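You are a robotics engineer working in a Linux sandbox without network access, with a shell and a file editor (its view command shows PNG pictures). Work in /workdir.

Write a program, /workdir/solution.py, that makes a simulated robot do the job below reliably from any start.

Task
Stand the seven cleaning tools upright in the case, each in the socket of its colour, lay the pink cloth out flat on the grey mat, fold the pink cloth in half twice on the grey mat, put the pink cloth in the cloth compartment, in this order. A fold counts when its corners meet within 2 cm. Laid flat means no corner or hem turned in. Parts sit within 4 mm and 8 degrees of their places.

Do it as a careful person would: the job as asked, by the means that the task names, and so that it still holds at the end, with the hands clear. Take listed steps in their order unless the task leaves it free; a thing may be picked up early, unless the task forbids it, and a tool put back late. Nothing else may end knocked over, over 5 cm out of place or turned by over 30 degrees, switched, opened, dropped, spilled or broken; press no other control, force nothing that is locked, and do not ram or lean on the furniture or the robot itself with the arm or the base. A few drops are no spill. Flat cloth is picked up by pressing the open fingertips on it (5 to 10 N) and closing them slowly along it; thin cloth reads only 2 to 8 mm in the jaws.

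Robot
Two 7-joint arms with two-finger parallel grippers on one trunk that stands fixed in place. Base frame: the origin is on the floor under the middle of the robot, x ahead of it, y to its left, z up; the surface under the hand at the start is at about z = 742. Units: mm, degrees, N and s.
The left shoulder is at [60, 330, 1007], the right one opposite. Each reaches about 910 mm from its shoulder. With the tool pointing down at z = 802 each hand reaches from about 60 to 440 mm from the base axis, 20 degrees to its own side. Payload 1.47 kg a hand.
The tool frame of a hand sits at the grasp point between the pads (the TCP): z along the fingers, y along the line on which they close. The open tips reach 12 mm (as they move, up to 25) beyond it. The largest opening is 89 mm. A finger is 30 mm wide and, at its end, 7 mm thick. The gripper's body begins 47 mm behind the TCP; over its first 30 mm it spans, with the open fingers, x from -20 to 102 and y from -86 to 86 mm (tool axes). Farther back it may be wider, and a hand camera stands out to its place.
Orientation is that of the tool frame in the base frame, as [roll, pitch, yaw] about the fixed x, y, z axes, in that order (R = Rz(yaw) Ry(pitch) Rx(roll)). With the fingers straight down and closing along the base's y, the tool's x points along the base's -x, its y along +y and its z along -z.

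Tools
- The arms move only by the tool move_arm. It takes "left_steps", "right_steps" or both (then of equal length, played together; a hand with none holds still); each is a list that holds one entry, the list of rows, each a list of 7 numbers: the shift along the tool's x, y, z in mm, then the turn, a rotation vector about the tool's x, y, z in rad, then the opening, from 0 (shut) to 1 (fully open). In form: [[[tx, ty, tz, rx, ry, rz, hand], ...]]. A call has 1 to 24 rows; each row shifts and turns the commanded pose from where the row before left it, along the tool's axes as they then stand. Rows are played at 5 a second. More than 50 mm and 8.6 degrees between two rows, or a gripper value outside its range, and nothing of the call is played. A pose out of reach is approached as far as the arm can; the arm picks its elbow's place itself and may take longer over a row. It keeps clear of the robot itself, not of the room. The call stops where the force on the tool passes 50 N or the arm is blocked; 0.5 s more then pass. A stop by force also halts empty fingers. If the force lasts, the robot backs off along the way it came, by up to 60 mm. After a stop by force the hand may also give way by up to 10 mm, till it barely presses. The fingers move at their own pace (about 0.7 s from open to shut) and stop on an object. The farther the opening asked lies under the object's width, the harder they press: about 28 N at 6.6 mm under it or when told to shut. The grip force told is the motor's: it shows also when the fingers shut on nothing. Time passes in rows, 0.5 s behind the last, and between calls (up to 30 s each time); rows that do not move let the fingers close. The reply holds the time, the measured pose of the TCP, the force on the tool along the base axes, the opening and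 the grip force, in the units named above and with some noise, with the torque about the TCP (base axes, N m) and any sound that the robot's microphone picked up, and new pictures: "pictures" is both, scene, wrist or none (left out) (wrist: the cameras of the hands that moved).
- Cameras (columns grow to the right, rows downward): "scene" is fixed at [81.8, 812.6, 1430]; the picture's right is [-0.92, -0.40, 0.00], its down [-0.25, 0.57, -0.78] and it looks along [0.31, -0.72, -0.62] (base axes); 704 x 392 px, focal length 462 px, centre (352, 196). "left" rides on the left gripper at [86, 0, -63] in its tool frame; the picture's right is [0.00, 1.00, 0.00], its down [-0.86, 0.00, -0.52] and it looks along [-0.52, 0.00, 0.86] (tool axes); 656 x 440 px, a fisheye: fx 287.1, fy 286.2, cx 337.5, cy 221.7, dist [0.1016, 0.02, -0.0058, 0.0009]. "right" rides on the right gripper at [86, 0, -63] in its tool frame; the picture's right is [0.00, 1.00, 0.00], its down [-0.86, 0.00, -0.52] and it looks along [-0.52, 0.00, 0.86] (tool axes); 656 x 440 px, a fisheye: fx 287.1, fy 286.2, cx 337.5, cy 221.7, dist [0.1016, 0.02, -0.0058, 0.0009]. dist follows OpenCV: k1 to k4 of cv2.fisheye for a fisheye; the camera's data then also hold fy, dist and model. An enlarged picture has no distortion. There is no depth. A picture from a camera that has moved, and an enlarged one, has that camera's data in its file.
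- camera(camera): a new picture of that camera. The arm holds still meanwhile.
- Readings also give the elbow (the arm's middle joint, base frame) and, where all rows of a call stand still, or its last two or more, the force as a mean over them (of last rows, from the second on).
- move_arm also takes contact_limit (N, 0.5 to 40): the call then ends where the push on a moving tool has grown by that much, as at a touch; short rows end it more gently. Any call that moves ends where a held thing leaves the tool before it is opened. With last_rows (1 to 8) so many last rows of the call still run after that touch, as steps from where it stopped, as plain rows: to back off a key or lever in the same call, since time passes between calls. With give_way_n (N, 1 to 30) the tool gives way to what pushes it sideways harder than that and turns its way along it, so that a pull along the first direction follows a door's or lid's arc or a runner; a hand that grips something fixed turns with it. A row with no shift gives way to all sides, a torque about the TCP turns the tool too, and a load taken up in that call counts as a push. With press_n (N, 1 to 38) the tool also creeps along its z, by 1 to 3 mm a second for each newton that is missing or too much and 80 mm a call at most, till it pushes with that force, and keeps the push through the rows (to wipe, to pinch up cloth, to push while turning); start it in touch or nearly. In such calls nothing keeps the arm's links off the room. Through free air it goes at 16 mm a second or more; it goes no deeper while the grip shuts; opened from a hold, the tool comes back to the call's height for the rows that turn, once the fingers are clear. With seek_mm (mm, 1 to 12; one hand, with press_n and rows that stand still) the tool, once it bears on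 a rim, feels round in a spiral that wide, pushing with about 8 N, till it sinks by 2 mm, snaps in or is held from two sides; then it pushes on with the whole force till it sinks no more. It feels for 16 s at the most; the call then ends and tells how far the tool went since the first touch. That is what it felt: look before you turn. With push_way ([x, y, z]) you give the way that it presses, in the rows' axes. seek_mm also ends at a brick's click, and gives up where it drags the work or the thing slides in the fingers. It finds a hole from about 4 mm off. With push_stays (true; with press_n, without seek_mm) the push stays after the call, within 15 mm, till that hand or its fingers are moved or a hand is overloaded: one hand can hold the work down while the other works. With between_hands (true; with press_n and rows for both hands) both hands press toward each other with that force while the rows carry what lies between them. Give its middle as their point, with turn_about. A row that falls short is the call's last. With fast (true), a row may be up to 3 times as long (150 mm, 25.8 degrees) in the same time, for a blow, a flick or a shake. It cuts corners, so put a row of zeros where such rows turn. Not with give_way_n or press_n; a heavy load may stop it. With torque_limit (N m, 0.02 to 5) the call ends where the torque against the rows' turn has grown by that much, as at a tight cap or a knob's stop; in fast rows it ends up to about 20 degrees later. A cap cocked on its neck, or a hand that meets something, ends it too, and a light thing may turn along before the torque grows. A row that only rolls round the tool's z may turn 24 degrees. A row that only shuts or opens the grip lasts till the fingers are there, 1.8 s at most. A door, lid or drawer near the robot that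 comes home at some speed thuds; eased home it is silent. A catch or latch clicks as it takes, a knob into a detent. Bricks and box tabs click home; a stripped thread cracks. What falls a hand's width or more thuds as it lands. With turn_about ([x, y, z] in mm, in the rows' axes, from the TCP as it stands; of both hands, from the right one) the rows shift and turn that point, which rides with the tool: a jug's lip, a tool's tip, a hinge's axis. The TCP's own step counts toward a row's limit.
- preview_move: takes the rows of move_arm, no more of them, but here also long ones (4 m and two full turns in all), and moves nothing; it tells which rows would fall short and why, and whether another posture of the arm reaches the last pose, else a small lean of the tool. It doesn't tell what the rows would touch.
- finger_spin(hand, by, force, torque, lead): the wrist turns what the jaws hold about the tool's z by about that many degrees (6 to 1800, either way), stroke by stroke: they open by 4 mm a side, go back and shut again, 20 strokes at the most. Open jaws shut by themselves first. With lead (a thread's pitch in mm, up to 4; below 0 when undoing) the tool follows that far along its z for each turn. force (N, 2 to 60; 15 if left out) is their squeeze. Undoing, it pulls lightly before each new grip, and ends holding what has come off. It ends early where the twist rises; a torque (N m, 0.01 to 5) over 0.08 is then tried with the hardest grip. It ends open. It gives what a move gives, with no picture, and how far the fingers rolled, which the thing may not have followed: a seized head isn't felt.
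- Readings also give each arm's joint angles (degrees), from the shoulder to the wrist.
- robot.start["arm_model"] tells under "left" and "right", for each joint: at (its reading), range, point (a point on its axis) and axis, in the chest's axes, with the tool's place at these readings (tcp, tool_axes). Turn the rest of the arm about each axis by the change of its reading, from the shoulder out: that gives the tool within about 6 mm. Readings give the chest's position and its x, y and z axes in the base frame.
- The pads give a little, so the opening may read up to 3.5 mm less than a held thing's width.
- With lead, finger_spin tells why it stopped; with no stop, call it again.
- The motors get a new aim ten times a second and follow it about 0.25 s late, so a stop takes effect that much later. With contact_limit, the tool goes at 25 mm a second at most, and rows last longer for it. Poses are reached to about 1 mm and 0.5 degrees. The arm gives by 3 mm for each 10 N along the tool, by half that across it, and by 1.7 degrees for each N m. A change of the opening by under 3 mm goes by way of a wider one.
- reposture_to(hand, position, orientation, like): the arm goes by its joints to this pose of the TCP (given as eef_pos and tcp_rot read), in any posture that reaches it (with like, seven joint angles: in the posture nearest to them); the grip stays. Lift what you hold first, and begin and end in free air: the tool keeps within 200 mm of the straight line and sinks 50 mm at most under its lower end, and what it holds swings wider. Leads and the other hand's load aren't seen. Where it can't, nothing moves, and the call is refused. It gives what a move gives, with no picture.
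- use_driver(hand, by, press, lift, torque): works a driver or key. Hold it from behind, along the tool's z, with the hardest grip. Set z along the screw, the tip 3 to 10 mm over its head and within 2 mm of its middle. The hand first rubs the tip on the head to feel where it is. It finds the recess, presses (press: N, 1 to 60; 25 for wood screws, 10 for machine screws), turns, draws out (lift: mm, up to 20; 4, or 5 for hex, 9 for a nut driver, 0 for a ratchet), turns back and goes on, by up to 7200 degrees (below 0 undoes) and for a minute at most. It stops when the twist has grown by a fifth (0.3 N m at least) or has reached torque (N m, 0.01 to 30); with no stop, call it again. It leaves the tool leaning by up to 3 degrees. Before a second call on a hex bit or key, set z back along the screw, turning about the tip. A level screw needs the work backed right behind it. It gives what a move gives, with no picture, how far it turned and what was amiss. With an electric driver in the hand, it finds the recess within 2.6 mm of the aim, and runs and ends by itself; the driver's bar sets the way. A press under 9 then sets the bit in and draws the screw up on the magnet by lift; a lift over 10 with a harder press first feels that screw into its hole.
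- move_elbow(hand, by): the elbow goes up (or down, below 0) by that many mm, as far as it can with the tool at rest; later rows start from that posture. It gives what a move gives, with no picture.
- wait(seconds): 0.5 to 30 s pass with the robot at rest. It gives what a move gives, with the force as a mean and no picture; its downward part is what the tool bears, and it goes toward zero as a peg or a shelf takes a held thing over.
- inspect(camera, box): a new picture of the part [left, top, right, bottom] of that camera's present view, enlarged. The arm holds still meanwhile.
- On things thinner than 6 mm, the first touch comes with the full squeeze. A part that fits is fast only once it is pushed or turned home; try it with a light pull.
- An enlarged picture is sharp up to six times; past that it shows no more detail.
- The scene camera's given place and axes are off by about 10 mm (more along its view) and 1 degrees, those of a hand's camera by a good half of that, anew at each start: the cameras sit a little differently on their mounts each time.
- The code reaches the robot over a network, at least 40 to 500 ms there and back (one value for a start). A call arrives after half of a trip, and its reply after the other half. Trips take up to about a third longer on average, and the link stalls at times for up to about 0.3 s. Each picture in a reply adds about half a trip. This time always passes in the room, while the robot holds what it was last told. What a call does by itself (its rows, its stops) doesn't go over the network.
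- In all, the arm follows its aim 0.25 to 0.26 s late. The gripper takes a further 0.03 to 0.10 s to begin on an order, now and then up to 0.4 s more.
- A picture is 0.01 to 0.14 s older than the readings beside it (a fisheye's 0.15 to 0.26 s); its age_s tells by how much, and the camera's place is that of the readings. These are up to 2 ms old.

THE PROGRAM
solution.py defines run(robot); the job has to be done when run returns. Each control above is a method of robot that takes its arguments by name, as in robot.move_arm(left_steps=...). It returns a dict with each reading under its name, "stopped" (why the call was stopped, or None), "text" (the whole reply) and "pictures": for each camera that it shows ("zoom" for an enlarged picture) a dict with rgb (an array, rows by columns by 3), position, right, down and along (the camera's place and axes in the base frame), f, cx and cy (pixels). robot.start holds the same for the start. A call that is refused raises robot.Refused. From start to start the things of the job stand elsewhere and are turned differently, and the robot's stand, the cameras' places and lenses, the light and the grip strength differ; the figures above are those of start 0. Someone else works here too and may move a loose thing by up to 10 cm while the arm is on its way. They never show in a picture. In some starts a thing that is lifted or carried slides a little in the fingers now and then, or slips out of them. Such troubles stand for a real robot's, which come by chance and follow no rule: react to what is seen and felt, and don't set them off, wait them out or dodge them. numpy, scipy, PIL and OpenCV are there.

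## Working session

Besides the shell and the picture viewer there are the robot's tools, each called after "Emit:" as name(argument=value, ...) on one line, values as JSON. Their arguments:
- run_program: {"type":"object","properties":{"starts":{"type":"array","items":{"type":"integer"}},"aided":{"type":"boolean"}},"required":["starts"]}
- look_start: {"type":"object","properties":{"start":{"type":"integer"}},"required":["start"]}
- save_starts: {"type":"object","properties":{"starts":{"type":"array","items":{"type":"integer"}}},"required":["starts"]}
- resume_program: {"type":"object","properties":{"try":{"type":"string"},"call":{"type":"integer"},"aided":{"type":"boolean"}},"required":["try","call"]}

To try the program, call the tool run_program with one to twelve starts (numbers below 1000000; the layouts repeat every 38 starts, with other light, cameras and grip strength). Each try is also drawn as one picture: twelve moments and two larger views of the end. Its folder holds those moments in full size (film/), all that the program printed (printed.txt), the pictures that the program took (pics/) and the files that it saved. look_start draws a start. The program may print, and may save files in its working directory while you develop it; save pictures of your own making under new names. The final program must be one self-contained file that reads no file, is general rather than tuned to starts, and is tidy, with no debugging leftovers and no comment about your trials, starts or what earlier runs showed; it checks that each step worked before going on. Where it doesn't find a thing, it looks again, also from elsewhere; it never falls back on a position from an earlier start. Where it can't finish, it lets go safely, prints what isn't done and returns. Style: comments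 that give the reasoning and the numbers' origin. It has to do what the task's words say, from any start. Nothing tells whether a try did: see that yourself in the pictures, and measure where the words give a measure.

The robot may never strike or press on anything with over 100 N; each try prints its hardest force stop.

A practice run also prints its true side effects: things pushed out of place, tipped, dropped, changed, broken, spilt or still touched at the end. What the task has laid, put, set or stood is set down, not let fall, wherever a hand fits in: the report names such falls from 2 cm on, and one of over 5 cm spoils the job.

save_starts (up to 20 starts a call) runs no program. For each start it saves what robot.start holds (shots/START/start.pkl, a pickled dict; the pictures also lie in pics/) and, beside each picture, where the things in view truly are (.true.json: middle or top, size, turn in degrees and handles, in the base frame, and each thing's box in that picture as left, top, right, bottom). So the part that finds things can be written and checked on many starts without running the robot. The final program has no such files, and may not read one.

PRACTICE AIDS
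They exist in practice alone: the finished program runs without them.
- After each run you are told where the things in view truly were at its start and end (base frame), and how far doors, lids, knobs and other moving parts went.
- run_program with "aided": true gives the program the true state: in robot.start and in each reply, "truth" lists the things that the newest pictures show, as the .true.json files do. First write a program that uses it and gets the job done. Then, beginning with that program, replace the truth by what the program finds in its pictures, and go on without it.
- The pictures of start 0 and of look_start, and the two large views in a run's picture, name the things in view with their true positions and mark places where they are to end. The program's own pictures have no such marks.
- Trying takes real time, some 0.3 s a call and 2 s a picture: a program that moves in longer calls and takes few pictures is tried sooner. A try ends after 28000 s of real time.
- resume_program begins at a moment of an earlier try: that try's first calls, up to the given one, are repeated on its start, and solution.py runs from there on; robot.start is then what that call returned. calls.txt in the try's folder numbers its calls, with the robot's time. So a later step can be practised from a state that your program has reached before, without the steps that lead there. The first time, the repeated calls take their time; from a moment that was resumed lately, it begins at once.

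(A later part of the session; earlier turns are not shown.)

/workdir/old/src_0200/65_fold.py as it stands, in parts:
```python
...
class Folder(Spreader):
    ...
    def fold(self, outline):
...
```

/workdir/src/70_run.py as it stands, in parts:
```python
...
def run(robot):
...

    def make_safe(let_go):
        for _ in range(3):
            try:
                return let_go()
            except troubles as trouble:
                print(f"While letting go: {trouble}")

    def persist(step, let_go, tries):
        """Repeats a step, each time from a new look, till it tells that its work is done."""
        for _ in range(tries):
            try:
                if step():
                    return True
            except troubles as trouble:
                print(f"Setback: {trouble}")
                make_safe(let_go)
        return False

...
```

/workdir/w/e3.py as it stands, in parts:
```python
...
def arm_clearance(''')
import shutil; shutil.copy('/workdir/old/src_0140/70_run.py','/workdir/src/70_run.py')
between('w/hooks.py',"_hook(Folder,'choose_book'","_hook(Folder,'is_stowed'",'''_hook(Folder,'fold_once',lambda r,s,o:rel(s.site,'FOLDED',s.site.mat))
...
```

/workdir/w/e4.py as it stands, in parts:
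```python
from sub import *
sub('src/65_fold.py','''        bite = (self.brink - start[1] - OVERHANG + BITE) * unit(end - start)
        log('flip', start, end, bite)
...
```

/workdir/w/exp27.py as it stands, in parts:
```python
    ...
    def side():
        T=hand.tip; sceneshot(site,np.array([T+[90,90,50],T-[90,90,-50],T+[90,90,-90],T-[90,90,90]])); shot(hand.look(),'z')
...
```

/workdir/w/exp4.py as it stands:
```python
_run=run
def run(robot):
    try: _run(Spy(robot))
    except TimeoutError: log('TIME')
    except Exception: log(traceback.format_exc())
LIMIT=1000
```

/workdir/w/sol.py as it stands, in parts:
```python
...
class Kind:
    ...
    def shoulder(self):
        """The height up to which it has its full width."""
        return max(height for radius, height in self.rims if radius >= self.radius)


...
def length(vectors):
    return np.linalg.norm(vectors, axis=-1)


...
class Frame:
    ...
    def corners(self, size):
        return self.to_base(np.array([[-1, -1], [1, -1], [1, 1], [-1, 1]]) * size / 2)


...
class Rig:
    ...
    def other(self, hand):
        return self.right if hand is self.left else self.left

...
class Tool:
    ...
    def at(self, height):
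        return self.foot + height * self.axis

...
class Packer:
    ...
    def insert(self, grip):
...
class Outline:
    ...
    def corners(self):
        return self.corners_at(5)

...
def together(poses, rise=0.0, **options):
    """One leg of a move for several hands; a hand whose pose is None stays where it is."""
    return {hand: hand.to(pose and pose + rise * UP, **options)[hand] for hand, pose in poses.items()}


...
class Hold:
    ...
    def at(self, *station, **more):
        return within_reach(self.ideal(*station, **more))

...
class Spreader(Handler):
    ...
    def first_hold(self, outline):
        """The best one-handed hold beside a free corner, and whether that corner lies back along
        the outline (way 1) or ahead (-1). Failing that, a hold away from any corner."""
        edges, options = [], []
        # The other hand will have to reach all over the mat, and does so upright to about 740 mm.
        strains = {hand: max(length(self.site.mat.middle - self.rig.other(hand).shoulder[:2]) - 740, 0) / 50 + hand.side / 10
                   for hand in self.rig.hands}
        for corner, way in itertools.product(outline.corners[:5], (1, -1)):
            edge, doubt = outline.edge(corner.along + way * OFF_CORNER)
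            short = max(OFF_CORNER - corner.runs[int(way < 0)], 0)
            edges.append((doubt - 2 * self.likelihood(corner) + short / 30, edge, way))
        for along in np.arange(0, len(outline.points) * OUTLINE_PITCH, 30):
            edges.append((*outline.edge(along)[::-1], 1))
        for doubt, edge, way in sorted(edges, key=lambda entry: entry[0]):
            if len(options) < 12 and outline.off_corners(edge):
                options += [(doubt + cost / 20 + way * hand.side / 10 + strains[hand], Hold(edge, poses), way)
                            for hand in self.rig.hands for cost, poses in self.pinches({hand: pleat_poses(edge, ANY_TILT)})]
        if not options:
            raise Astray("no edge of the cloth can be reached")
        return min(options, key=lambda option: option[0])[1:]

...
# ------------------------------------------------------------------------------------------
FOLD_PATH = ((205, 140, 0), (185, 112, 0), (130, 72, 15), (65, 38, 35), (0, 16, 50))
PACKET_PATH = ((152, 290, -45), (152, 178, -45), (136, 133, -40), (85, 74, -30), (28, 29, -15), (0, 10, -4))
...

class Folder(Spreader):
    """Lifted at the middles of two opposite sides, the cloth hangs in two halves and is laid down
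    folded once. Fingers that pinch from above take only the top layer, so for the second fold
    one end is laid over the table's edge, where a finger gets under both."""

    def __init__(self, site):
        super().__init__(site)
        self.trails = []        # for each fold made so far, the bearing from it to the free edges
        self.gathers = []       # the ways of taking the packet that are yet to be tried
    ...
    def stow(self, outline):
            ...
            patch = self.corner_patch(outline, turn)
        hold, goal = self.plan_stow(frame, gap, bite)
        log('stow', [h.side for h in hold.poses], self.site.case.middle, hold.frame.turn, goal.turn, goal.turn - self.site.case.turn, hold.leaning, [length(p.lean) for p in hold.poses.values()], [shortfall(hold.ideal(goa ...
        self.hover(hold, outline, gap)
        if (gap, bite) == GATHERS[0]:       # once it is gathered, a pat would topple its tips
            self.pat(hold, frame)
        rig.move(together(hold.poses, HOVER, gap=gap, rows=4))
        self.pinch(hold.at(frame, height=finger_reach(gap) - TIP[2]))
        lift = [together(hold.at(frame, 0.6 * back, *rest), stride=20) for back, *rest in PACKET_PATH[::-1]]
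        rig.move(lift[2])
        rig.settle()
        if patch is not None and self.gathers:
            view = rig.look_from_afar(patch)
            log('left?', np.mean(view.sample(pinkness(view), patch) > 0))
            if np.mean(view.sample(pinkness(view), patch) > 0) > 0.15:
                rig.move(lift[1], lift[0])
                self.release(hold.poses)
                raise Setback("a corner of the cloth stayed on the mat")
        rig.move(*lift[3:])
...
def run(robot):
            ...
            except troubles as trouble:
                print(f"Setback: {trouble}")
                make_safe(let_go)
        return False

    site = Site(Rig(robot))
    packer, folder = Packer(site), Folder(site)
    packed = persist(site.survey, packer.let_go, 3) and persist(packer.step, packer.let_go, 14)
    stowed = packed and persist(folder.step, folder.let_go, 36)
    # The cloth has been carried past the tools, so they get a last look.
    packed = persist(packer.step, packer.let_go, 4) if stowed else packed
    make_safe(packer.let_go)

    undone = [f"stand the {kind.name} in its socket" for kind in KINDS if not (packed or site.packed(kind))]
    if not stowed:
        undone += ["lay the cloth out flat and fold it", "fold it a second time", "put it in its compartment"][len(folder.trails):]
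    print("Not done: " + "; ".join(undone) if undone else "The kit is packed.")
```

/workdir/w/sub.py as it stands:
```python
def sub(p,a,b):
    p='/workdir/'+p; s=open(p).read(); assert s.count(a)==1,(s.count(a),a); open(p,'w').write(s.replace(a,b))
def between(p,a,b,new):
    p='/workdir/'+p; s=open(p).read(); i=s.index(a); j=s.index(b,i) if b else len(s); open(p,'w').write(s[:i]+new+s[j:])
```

```bash
cd /workdir; cat > /tmp/p.py <<'EOF'
import sys; sys.path.insert(0,'w')
from sub import sub, between
between('src/60_cloth.py', "        # The other hand will have to reach all over the mat", "        for corner, way in itertools.product(outline.corners[:5]", '''        # The other hand will have to reach all over the mat, and does so easily up to 740 mm.
        # Where way and hand are of the same sign, it will even have to work at the far side.
        strains = {hand: max(length(self.site.mat.middle - self.rig.other(hand).shoulder[:2]) - 740, 0) / 50
                   for hand in self.rig.hands}
        costs = {(hand, way): strain + hand.side / 10 + (way == hand.side) * (0.2 + sum(strains.values()))
                 for hand, strain in strains.items() for way in (1, -1)}
''')
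sub('src/60_cloth.py', "way * hand.side / 10 + strains[hand], Hold", "costs[hand, way], Hold")
between('src/65_fold.py', "FOLD_PATH = (", "class Folder", '''# Laying the doubled cloth down, as (distance from the end, height, lean). It hangs 140 mm deep,
# and at the end the fingers lean over, so that the fold comes to lie instead of standing up.
FOLD_PATH = ((205, 140, 0), (185, 112, 0), (130, 72, 15), (65, 38, 35), (0, 16, 50))
# The same for the packet, which first has to clear the tools. It is stiff and juts out from the
# fingers, so these lean back to let it hang: its tip is then 72 mm behind and 149 mm under them.
PACKET_PATH = ((152, 290, -45), (152, 178, -45), (136, 133, -40), (85, 74, -30), (28, 29, -15), (0, 10, -4))
# Turning one end over onto the other, as (share of the way, height, lean toward that other end).
# The arch is lower than a half circle, so that the lying half is not pulled at.
FLIP_PATH = ((0, 0, 65), (0.07, 40, 35), (0.25, 70, 5), (0.5, 82, -20), (0.75, 70, -40), (0.93, 40, -55), (1, 18, -55))
OVERHANG, BITE = 22.0, 19.0     # of the end beyond the table (more would droop), and of the fingers on it
OFF_HEMS = 52.0                 # the end is held a little nearer to its loose corners than to its fold
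SCOOP_POSTURE = (-10, 28, -30, 130, 60, 100, -78)       # elbow up, fingers pointing in from the right
# The least and the greatest (short, long) sides after each fold. A round fold takes up 12 mm.
FOLDED_SIDES = {1: ((112, 250), (150, 295)), 2: ((112, 125), (144, 149))}
# Ways to take the packet's corner, as (opening, distance from its tip). A small bite disturbs
# the layers least; a larger one is surer to get the lowest.
GATHERS = ((68, 15), (72, 17), (78, 20), (84, 23))
PACKET_REACH = 92.0             # half the packet's diagonal


''')
sub('src/65_fold.py', """        lift = [together(hold.at(frame, 0.6 * back, *rest), stride=20) for back, *rest in PACKET_PATH[::-1]]
""", """        lift = [together(hold.at(frame, 0.6 * back, *rest), stride=20) for back, *rest in PACKET_PATH[::-1]]
        # With only the corner peeled back, a layer that was missed shows, and no harm is done yet.
""")
sub('src/70_run.py', "folder.let_go, 36)", "folder.let_go, 45)")
EOF
python3 /tmp/p.py; cat > w/build.sh <<'EOF'
#!/bin/bash
# build.sh            -> final solution.py (log lines stripped); build.sh dev [files] -> with logging hooks
cd /workdir; cat src/*.py > w/sol.py
if [ -z "$1" ]; then grep -v -E '^\s*(if .*: )?log\(' w/sol.py > solution.py; grep -n -E '\blog\(|terr\(|TRUTH' solution.py; else shift; cat w/sol.py w/dev.py "$@" > solution.py; fi
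python3 w/names.py
(cd /tmp; python3 -c "import runpy; runpy.run_path(\"/workdir/solution.py\")")
EOF
cat w/names.py; w/build.sh; wc solution.py; grep -n -E '\blog\(' src/*.py | cut -c1-110; cat src/30_find.py src/32_toolsee.py
```

```text
import dis,builtins,types,re
src=open('/workdir/solution.py').read(); c=compile(src,'s','exec')
defined={i.argval for i in dis.get_instructions(c) if i.opname in('STORE_NAME','STORE_GLOBAL')}|set(dir(builtins))
def walk(c):
    for i in dis.get_instructions(c):
        if i.opname=='LOAD_GLOBAL' and i.argval not in defined: yield i.argval
    for k in c.co_consts:
        if isinstance(k,types.CodeType): yield from walk(k)
u=set(walk(c))
if u: print('UNDEFINED',u)
599:    red, _, blue = cv2.split(np.log(view.resample(cv2.GaussianBlur(view.rgb, (0, 0), 0.8), grid) + 10))
709:    channels = cv2.split(np.log(cv2.GaussianBlur(view.rgb, (0, 0), 1.0) + 25))
  2342  15013 127112 solution.py
src/30_find.py:122:    red, _, blue = cv2.split(np.log(view.resample(cv2.GaussianBlur(view.rgb, (0, 0), 0.8), 
src/32_toolsee.py:90:    channels = cv2.split(np.log(cv2.GaussianBlur(view.rgb, (0, 0), 1.0) + 25))
src/32_toolsee.py:110:    log('    fit', x, scores.max(), place(x).likeness(view, colour_match(view.rgb, kind)
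src/35_site.py:247:            log('way', contrasts * 100, terr(tool))
src/40_tools.py:183:        log('inserted', kind.name, hand.pose.tcp - home.tcp)
src/60_cloth.py:154:        log('far', distances.max(), [(round(c.promise, 2), strip.to_local(c.at), c.runs) f
src/60_cloth.py:166:                log('apex', hem * way, corner.blunt, length(offset), corner.runs, doubt)
src/60_cloth.py:226:        log('anchor', first.name, way, anchor.frame.middle)
src/60_cloth.py:248:            log('end', first.at, second.at, doubts, likelihood)
src/60_cloth.py:289:        log('pull', turn, length(goal.middle - frame.middle), aside, [h.side * int(length(
src/60_cloth.py:311:            log('ear', corner.blunt, corner.at, len(self.strokes))
src/60_cloth.py:323:        log('flat?', outline.share, outline.sides, outline.missing)
src/65_fold.py:46:        if len(self.trails) == times: log('folded?', times, outline.sides, outline.missing)
src/65_fold.py:73:        log('fold', goal.middle - mat.middle, goal.turn, hold.leaning, [int(length(p.lean)) 
src/65_fold.py:113:        log('flip', end, along, span)
src/65_fold.py:166:        log('stow', [h.side for h in hold.poses], self.site.case.middle, hold.frame.turn, g
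src/65_fold.py:178:            log('left?', np.mean(view.sample(pinkness(view), patch) > 0))
src/65_fold.py:202:            log('stowed?', outline.sides, outline.missing, excess)
# ------------------------------------------------------------------------------------------
# Finding the case and the mat, and calibrating the cameras
# ------------------------------------------------------------------------------------------
def colour_match(rgb, kind):
    """From 0 to 1: how much each pixel has this tool's colour."""
    hue, saturation, value = cv2.split(cv2.cvtColor(rgb / 255, cv2.COLOR_RGB2HSV))
    off = wrap(hue - kind.hue)
    # A hue belongs to the nearest of the tools' and the cloth's, up to 25 degrees away.
    others = wrap(np.array([k.hue for k in KINDS if k is not kind] + [CLOTH_HUE]) - kind.hue)
    room = np.minimum(min(25, others[others > 0].min() / 2) - off,
                      off - max(-25, others[others < 0].max() / 2))
    # The bluish mat and warm shadows reach a saturation of 0.3, other greys half of that.
    # In the dark, hue means nothing.
    grey = 0.27 if kind.hue < 60 or 200 < kind.hue < 240 else 0.15
    return (np.clip(0.5 + room / 6, 0, 1) * np.clip((saturation - grey) / 0.12, 0, 1)
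            * np.clip((saturation * value - 0.03) / 0.04, 0, 1)).astype(np.float32)


def spot_case(view):
    """The case's rough frame, where the seven rings fit the picture best, or None."""
    pitch = 2.0
    grid = level_grid(view.position, 560, CASE_TOP, pitch)
    radii = length(level_grid(np.zeros(2), 30, 0, pitch))
    ring_maps = []
    for kind in KINDS:
        off = np.abs(radii - (kind.radius + SOCKET_PLAY + RING_WIDTH / 2))
        ring, beside = off <= 2, (off >= 4) & (off <= 7)
        kernel = (ring / ring.sum() - beside / beside.sum()).astype(np.float32)
        match = cv2.filter2D(view.resample(colour_match(view.rgb, kind), grid), -1, kernel)
        ring_maps.append(cv2.dilate(np.clip(match, 0, 0.4) / 0.4, np.ones((3, 3))) + 0.2 * match)
    best_score, best = 3.0, None        # as good as three clear rings; chance gives under two
    for turn in range(-180, 180, 2):
        total = 0
        for kind, ring_map in zip(KINDS, ring_maps):
            shift = np.rint(Frame(np.zeros(2), turn).to_base(kind.socket) / pitch).astype(int)
            total = total + np.roll(ring_map, -shift[::-1], axis=(0, 1))
        if total.max() > best_score:
            best_score, best = total.max(), Frame(grid[peak(total)][:2], turn)
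    return best


def socket_field(case):
    """The corners of the part of the case that holds the sockets, with a margin."""
    return at_height(case.to_base(list(itertools.product((-158, -32), (-100, 100)))), CASE_TOP)


def edge_offsets(profiles, steps):
    """Where profiles, sampled at steps from inside to outside, fall; and by how much. The
    area under a profile gives the edge's place finer than a pixel, however blurred it is."""
    inside, outside = profiles[:, :4].mean(axis=1), profiles[:, -4:].mean(axis=1)
    fall = inside - outside
    share = np.clip((profiles - outside[:, None]) / np.maximum(fall, 1e-6)[:, None], 0, 1)
    return steps[0] + (steps[1] - steps[0]) * (share.sum(axis=1) - 0.5), fall


def ring_middles(view, case):
    """The middle of each ring that shows well, within 18 mm of where the case has it."""
    spokes = toward(np.arange(0, 360, 7.5))
    chroma = np.ptp(view.rgb, axis=2)
    matches = {kind: colour_match(view.rgb, kind) for kind in KINDS}

    def around(image, middles, radii):
        points = middles[..., None, None, :] + np.asarray(radii)[:, None] * spokes[:, None, :]
        return view.sample(image, at_height(points, CASE_TOP))

    def fit(kind, middles):
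        values = around(matches[kind], middles, kind.radius + SOCKET_PLAY + RING_WIDTH + np.array([-2, 2]))
        return values[..., 0] - values[..., 1]

    wide, near = (level_grid(np.zeros(2), half, 0, pitch)[..., :2].reshape(-1, 2)
                  for half, pitch in ((18, 1.5), (5, 0.5)))
    shift = wide[np.argmax(sum(fit(k, case.to_base(k.socket) + wide).mean(axis=1) for k in KINDS))]
    steps = np.linspace(-2, 2, 41)
    found = {}
    for kind in KINDS:
        outer = kind.radius + SOCKET_PLAY + RING_WIDTH
        middles = case.to_base(kind.socket) + shift + near
        scores = fit(kind, middles).mean(axis=1)
        middle = middles[scores >= scores.max() - 0.02].mean(axis=0)
        for _ in range(2):
            offsets, fall = edge_offsets(around(chroma, middle, outer + steps), steps)
            clear = (fall > 12) & (fit(kind, middle) > 0.3)
            if clear.mean() < 0.55:     # a circle is well fixed by more than half of it
                break
            circle = least_squares(lambda x: offsets[clear] - x[2] - spokes[clear] @ x[:2],
                                   np.zeros(3), loss="soft_l1", f_scale=0.1).x
            middle = middle + circle[:2]
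        else:
            found[kind] = middle
    return found


def fit_frame(local, seen):
    """The frame that carries the local points nearest to those seen."""
    a, b = (points @ [1, 1j] for points in (local - local.mean(axis=0), seen - seen.mean(axis=0)))
    turn = np.degrees(np.angle(np.sum(b * a.conj())))
    return Frame(seen.mean(axis=0) - Frame(np.zeros(2), turn).to_base(local.mean(axis=0)), turn)


def fit_mount(sightings, case, doubt):
    """The camera's mount and the case's frame that explain (picture, kinds, pixels) sightings
    of the rings, and each sighting's remaining error. The case is known to doubt mm."""
    def errors(x):
        frame = Frame(x[6:8], x[8])
        return [View(picture, x[:6]).on_level(pixels, CASE_TOP)[:, :2]
                - frame.to_base([kind.socket for kind in kinds]) for picture, kinds, pixels in sightings]

    def residuals(x):
        # A weak pull toward the given mount, which is good to some 6 mm and 0.6 degrees.
        return np.r_[np.concatenate(errors(x)).ravel(), 0.2 * x[:3] / 6, 0.2 * x[3:6] / 0.6,
                     0.2 * (x[6:8] - case.middle) / doubt]

    x = least_squares(residuals, np.r_[np.zeros(6), case.middle, case.turn]).x
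    return x[:6], Frame(x[6:8], x[8]), np.array([length(e).mean() for e in errors(x)])


def spot_mat(view):
    """The mat's frame, or None: the rectangle of its size that is darker and bluer than what
    lies round it."""
    pitch = 2.0
    grid = level_grid(view.position, 560, MAT_Z, pitch)
    red, _, blue = cv2.split(np.log(view.resample(cv2.GaussianBlur(view.rgb, (0, 0), 0.8), grid) + 10))
    shown = cv2.erode(view.shows(grid).astype(np.uint8), np.ones((7, 7)))
    best_score, best = 0.45, None       # nearly half of the border shows clearly
    for turn in range(-44, 46, 2):
        total = np.zeros_like(red)
        for side in range(4):
            outward, along = toward([turn + 90 * side, turn + 90 * side + 90])
            across, width = MAT_SIZE[side % 2], MAT_SIZE[1 - side % 2]
            step = np.rint(2 * outward).astype(int)[::-1]
            brighter, redder = (np.roll(image, -step, axis=(0, 1)) - np.roll(image, step, axis=(0, 1))
                                for image in (red, red - blue))
            border = np.minimum(brighter / 0.25, redder / 0.08)
            border = (np.clip(border, 0, 1) + 0.05 * np.clip(border, 0, 3)) * shown
            for place in np.linspace(-0.45, 0.45, 10):
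                shift = np.rint((outward * across / 2 + along * width * place) / pitch).astype(int)
                total += np.roll(border, -shift[::-1], axis=(0, 1)) / 40
        if total.max() > best_score:
            best_score, best = total.max(), Frame(grid[peak(total)][:2], turn)
    return best


# ------------------------------------------------------------------------------------------
# Seeing the tools
# ------------------------------------------------------------------------------------------
@dataclass(frozen=True)
class Tool:
    """Where a tool is. With arrays for foot and axis it stands for many guesses at once."""
    kind: Kind
    foot: np.ndarray        # the middle of its underside
    axis: np.ndarray
    contrast: float = 0.0   # along its edges, if it was fitted to a close picture

    @property
    def upright(self):
        return self.axis[2] > 0.9

    @property
    def frame(self):
        return Frame(self.foot[:2], 0.0 if self.upright else bearing(self.axis))

    @property
    def reversed(self):
        """The other way round, with its coloured body in the same place."""
        return Tool(self.kind, self.at(self.kind.body), -self.axis)

    def at(self, height):
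        return self.foot + height * self.axis

    def carried(self, start, end):
        """Where it is once the hand that holds it has gone from one pose to the other."""
        return Tool(self.kind, end.to_base(start.to_local(self.foot)), end.axes @ start.axes.T @ self.axis)

    def distance(self, points):
        kind, offsets = self.kind, points - self.foot
        along = offsets @ self.axis
        aside = length(offsets - along[:, None] * self.axis)
        # Caps jut out a little; on a shoulder sits a low cone, and then a neck of up to 8.5 mm.
        return np.minimum(outside(aside - kind.radius - 0.5, -along, along - min(kind.shoulder + 6, kind.height)),
                          outside(aside - 8.5, -along, along - kind.height))

    def surface(self, eye, heights, angles, beyond=0.0):
        """Points on its side (or that far beyond), at angles from the line that faces the eye."""
        across = unit(np.cross(self.axis, eye - self.foot))
        frame = np.stack(np.broadcast_arrays(np.cross(across, self.axis), across, self.axis), axis=-2)
        local = [[*(self.kind.radius + beyond) * toward(angle), height]
                 for height in heights for angle in angles]
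        return self.foot[..., None, :] + np.array(local) @ frame

    def hull(self, beyond=0.0):
        heights = np.linspace(-beyond, self.kind.height + beyond, 9)
        return self.surface(np.zeros(3), heights, range(0, 360, 30), beyond)

    def likeness(self, view, match, lowest=0.0):
        """From 0 to 1: how well the colour in a picture fills this body, and ends at its edges."""
        body, eye = self.kind.body, view.position
        heights = np.linspace(lowest + 5, body - 5, 6)

        def colour(*where):
            return view.sample(match, self.surface(eye, *where)).mean(axis=-1)

        spill = (2 * colour(heights, (-90, 90), 4) + colour([lowest - 9], (-25, 0, 25), 4)
                 + colour([self.kind.height - 4], [0], -self.kind.radius)) / 4
        # Seen from its end, the side is too narrow to tell anything.
        side_on = length(np.cross(unit(eye - self.at(body / 2)), self.axis))
        return np.maximum(colour(heights, (-45, 0, 45)) - 1.5 * spill, 0) * np.clip(side_on / 0.15 - 1, 0, 1)

    def edges(self, eye):
        """Points on the edges that the eye sees, and for each a direction along its edge."""
        rims = ((self.kind.radius, 1.0), *self.kind.rims)
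        aside = length(np.cross(eye - self.foot, self.axis))
        points, further = [], []
        for (radius, height), (next_radius, next_height) in zip(rims, (*rims[1:], (0, 0))):
            beyond = radius - self.kind.radius
            arc = np.linspace(-70, 70, 15) if next_radius else np.arange(0, 360, 15)
            points.append(self.surface(eye, [height], arc, beyond))
            further.append(self.surface(eye, [height], arc + 1, beyond))
            if abs(next_radius - radius) < 0.5:     # a straight side, with its two outlines
                grazing = np.degrees(np.arccos(min(radius / aside, 0.9)))
                heights = np.arange(height + 2, next_height - 1, 3)
                points.append(self.surface(eye, heights, (-grazing, grazing), beyond))
                further.append(points[-1] + self.axis)
        return np.concatenate(points), np.concatenate(further) - np.concatenate(points)


def fit_tool(view, place, doubts):
    """The tool's exact pose in a close picture, or None if it is not there. place(x) gives the
    pose for a few numbers x, each of which is mostly within its doubt of zero. The pose is
    the one whose edges cross the most contrast, searched in ever finer grids."""
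    eye, count = view.position, len(doubts)
    kind = place(np.zeros(count)).kind
    channels = cv2.split(np.log(cv2.GaussianBlur(view.rgb, (0, 0), 1.0) + 25))
    grid = np.array(list(itertools.product(np.linspace(-1, 1, {2: 41, 3: 21, 4: 13}[count]), repeat=count)))
    x = np.zeros(count)
    for reach in (12.0, 4.0, 1.5, 0.5):
        points, along = place(x).edges(eye)
        across = unit(np.cross(eye - points, along))
        steps = np.arange(-2 * reach - 1, 2 * reach + 1, 0.1)
        lines = points[:, None] + steps[:, None] * across[:, None]
        slopes = [gaussian_filter1d(view.sample(channel, lines), 2, order=1) / 0.1 for channel in channels]
        contrast = np.tanh(np.linalg.norm(slopes, axis=0) / 0.5)     # so that no edge outshouts the rest
        contrast = gaussian_filter1d(maximum_filter1d(contrast, 1 + 2 * int(reach / 2)), reach / 2)
        # How far each edge moves with each number; the grid is spread evenly over such moves.
        rates = np.stack([np.sum((place(x + step).edges(eye)[0] - points) * across, axis=1)
                          for step in np.eye(count)])
        spread = rates @ rates.T / len(points) + 0.16 * np.eye(count)
        changes = reach * grid @ np.linalg.inv(np.linalg.cholesky(spread))
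        cells = np.clip(np.rint((changes @ rates - steps[0]) / 0.1).astype(int), 0, len(steps) - 1)
        scores = contrast[np.arange(len(points)), cells].mean(axis=1)
        scores -= 0.025 * np.sum(np.log1p(((x + changes) / doubts) ** 2), axis=1)
        x = x + changes[np.argmax(scores)]
    log('    fit', x, scores.max(), place(x).likeness(view, colour_match(view.rgb, kind)))
    # A tool scores about 0.7 (0.4 from its end) and clutter 0.3. The right colour adds to that,
    # and so does being just where it was expected.
    support = 0.2 * place(x).likeness(view, colour_match(view.rgb, kind)) + 0.13 * (length(x) < 1.5)
    return replace(place(x), contrast=scores.max()) if scores.max() + support > 0.45 else None


def refit_tool(view, tool):
    """A tool that stands or lies where it was, give or take a centimetre, or None."""
    if tool.upright:
        return fit_tool(view, lambda x: Tool(tool.kind, tool.foot + [*x, 0], UP), (10, 10))
    half = tool.kind.body / 2

    def place(x):
        axis = at_height(toward(bearing(tool.axis) + x[2]), 0)
        return Tool(tool.kind, tool.at(half) + [x[0], x[1], 0] - half * axis, axis)

    return fit_tool(view, place, (10, 10, 15))


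def refit_held(view, tool, pose):
    """A held tool as it really sits: between flat pads it can slide and pivot, and across
    them it seems a little off by what is left of the camera's error."""
    pivot = (pose.to_base(TIP) - tool.foot) @ tool.axis

    def place(x):
        axis = Rotation.from_rotvec(x[3] * pose.axes[:, 1], degrees=True).apply(tool.axis)
        return Tool(tool.kind, tool.at(pivot) + pose.axes @ x[:3] - pivot * axis, axis)

    return fit_tool(view, place, (1, 1.5, 3, 1))
```

```bash
cd /workdir; cat > /tmp/p.py <<'EOF'
import sys; sys.path.insert(0,'w')
from sub import sub, between
sub('src/70_run.py', "def run(robot):\n", "PATIENCE = 3000.0       # s; without a setback the job takes a quarter of that\n\n\ndef run(robot):\n")
sub('src/70_run.py', """                make_safe(let_go)
        return False
""", """                make_safe(let_go)
            if site.rig.reply["time_s"] > until:
                break
        return False
""")
sub('src/70_run.py', "def persist(step, let_go, tries):", "def persist(step, let_go, tries, until=np.inf):")
sub('src/70_run.py', "folder.let_go, 45)", "folder.let_go, 60, robot.start[\"time_s\"] + PATIENCE)")
EOF
python3 /tmp/p.py; w/build.sh; cp solution.py old/clean_0835.py; w/build.sh dev w/hooks.py w/exp4.py
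```

```text
599:    red, _, blue = cv2.split(np.log(view.resample(cv2.GaussianBlur(view.rgb, (0, 0), 0.8), grid) + 10))
709:    channels = cv2.split(np.log(cv2.GaussianBlur(view.rgb, (0, 0), 1.0) + 25))
```

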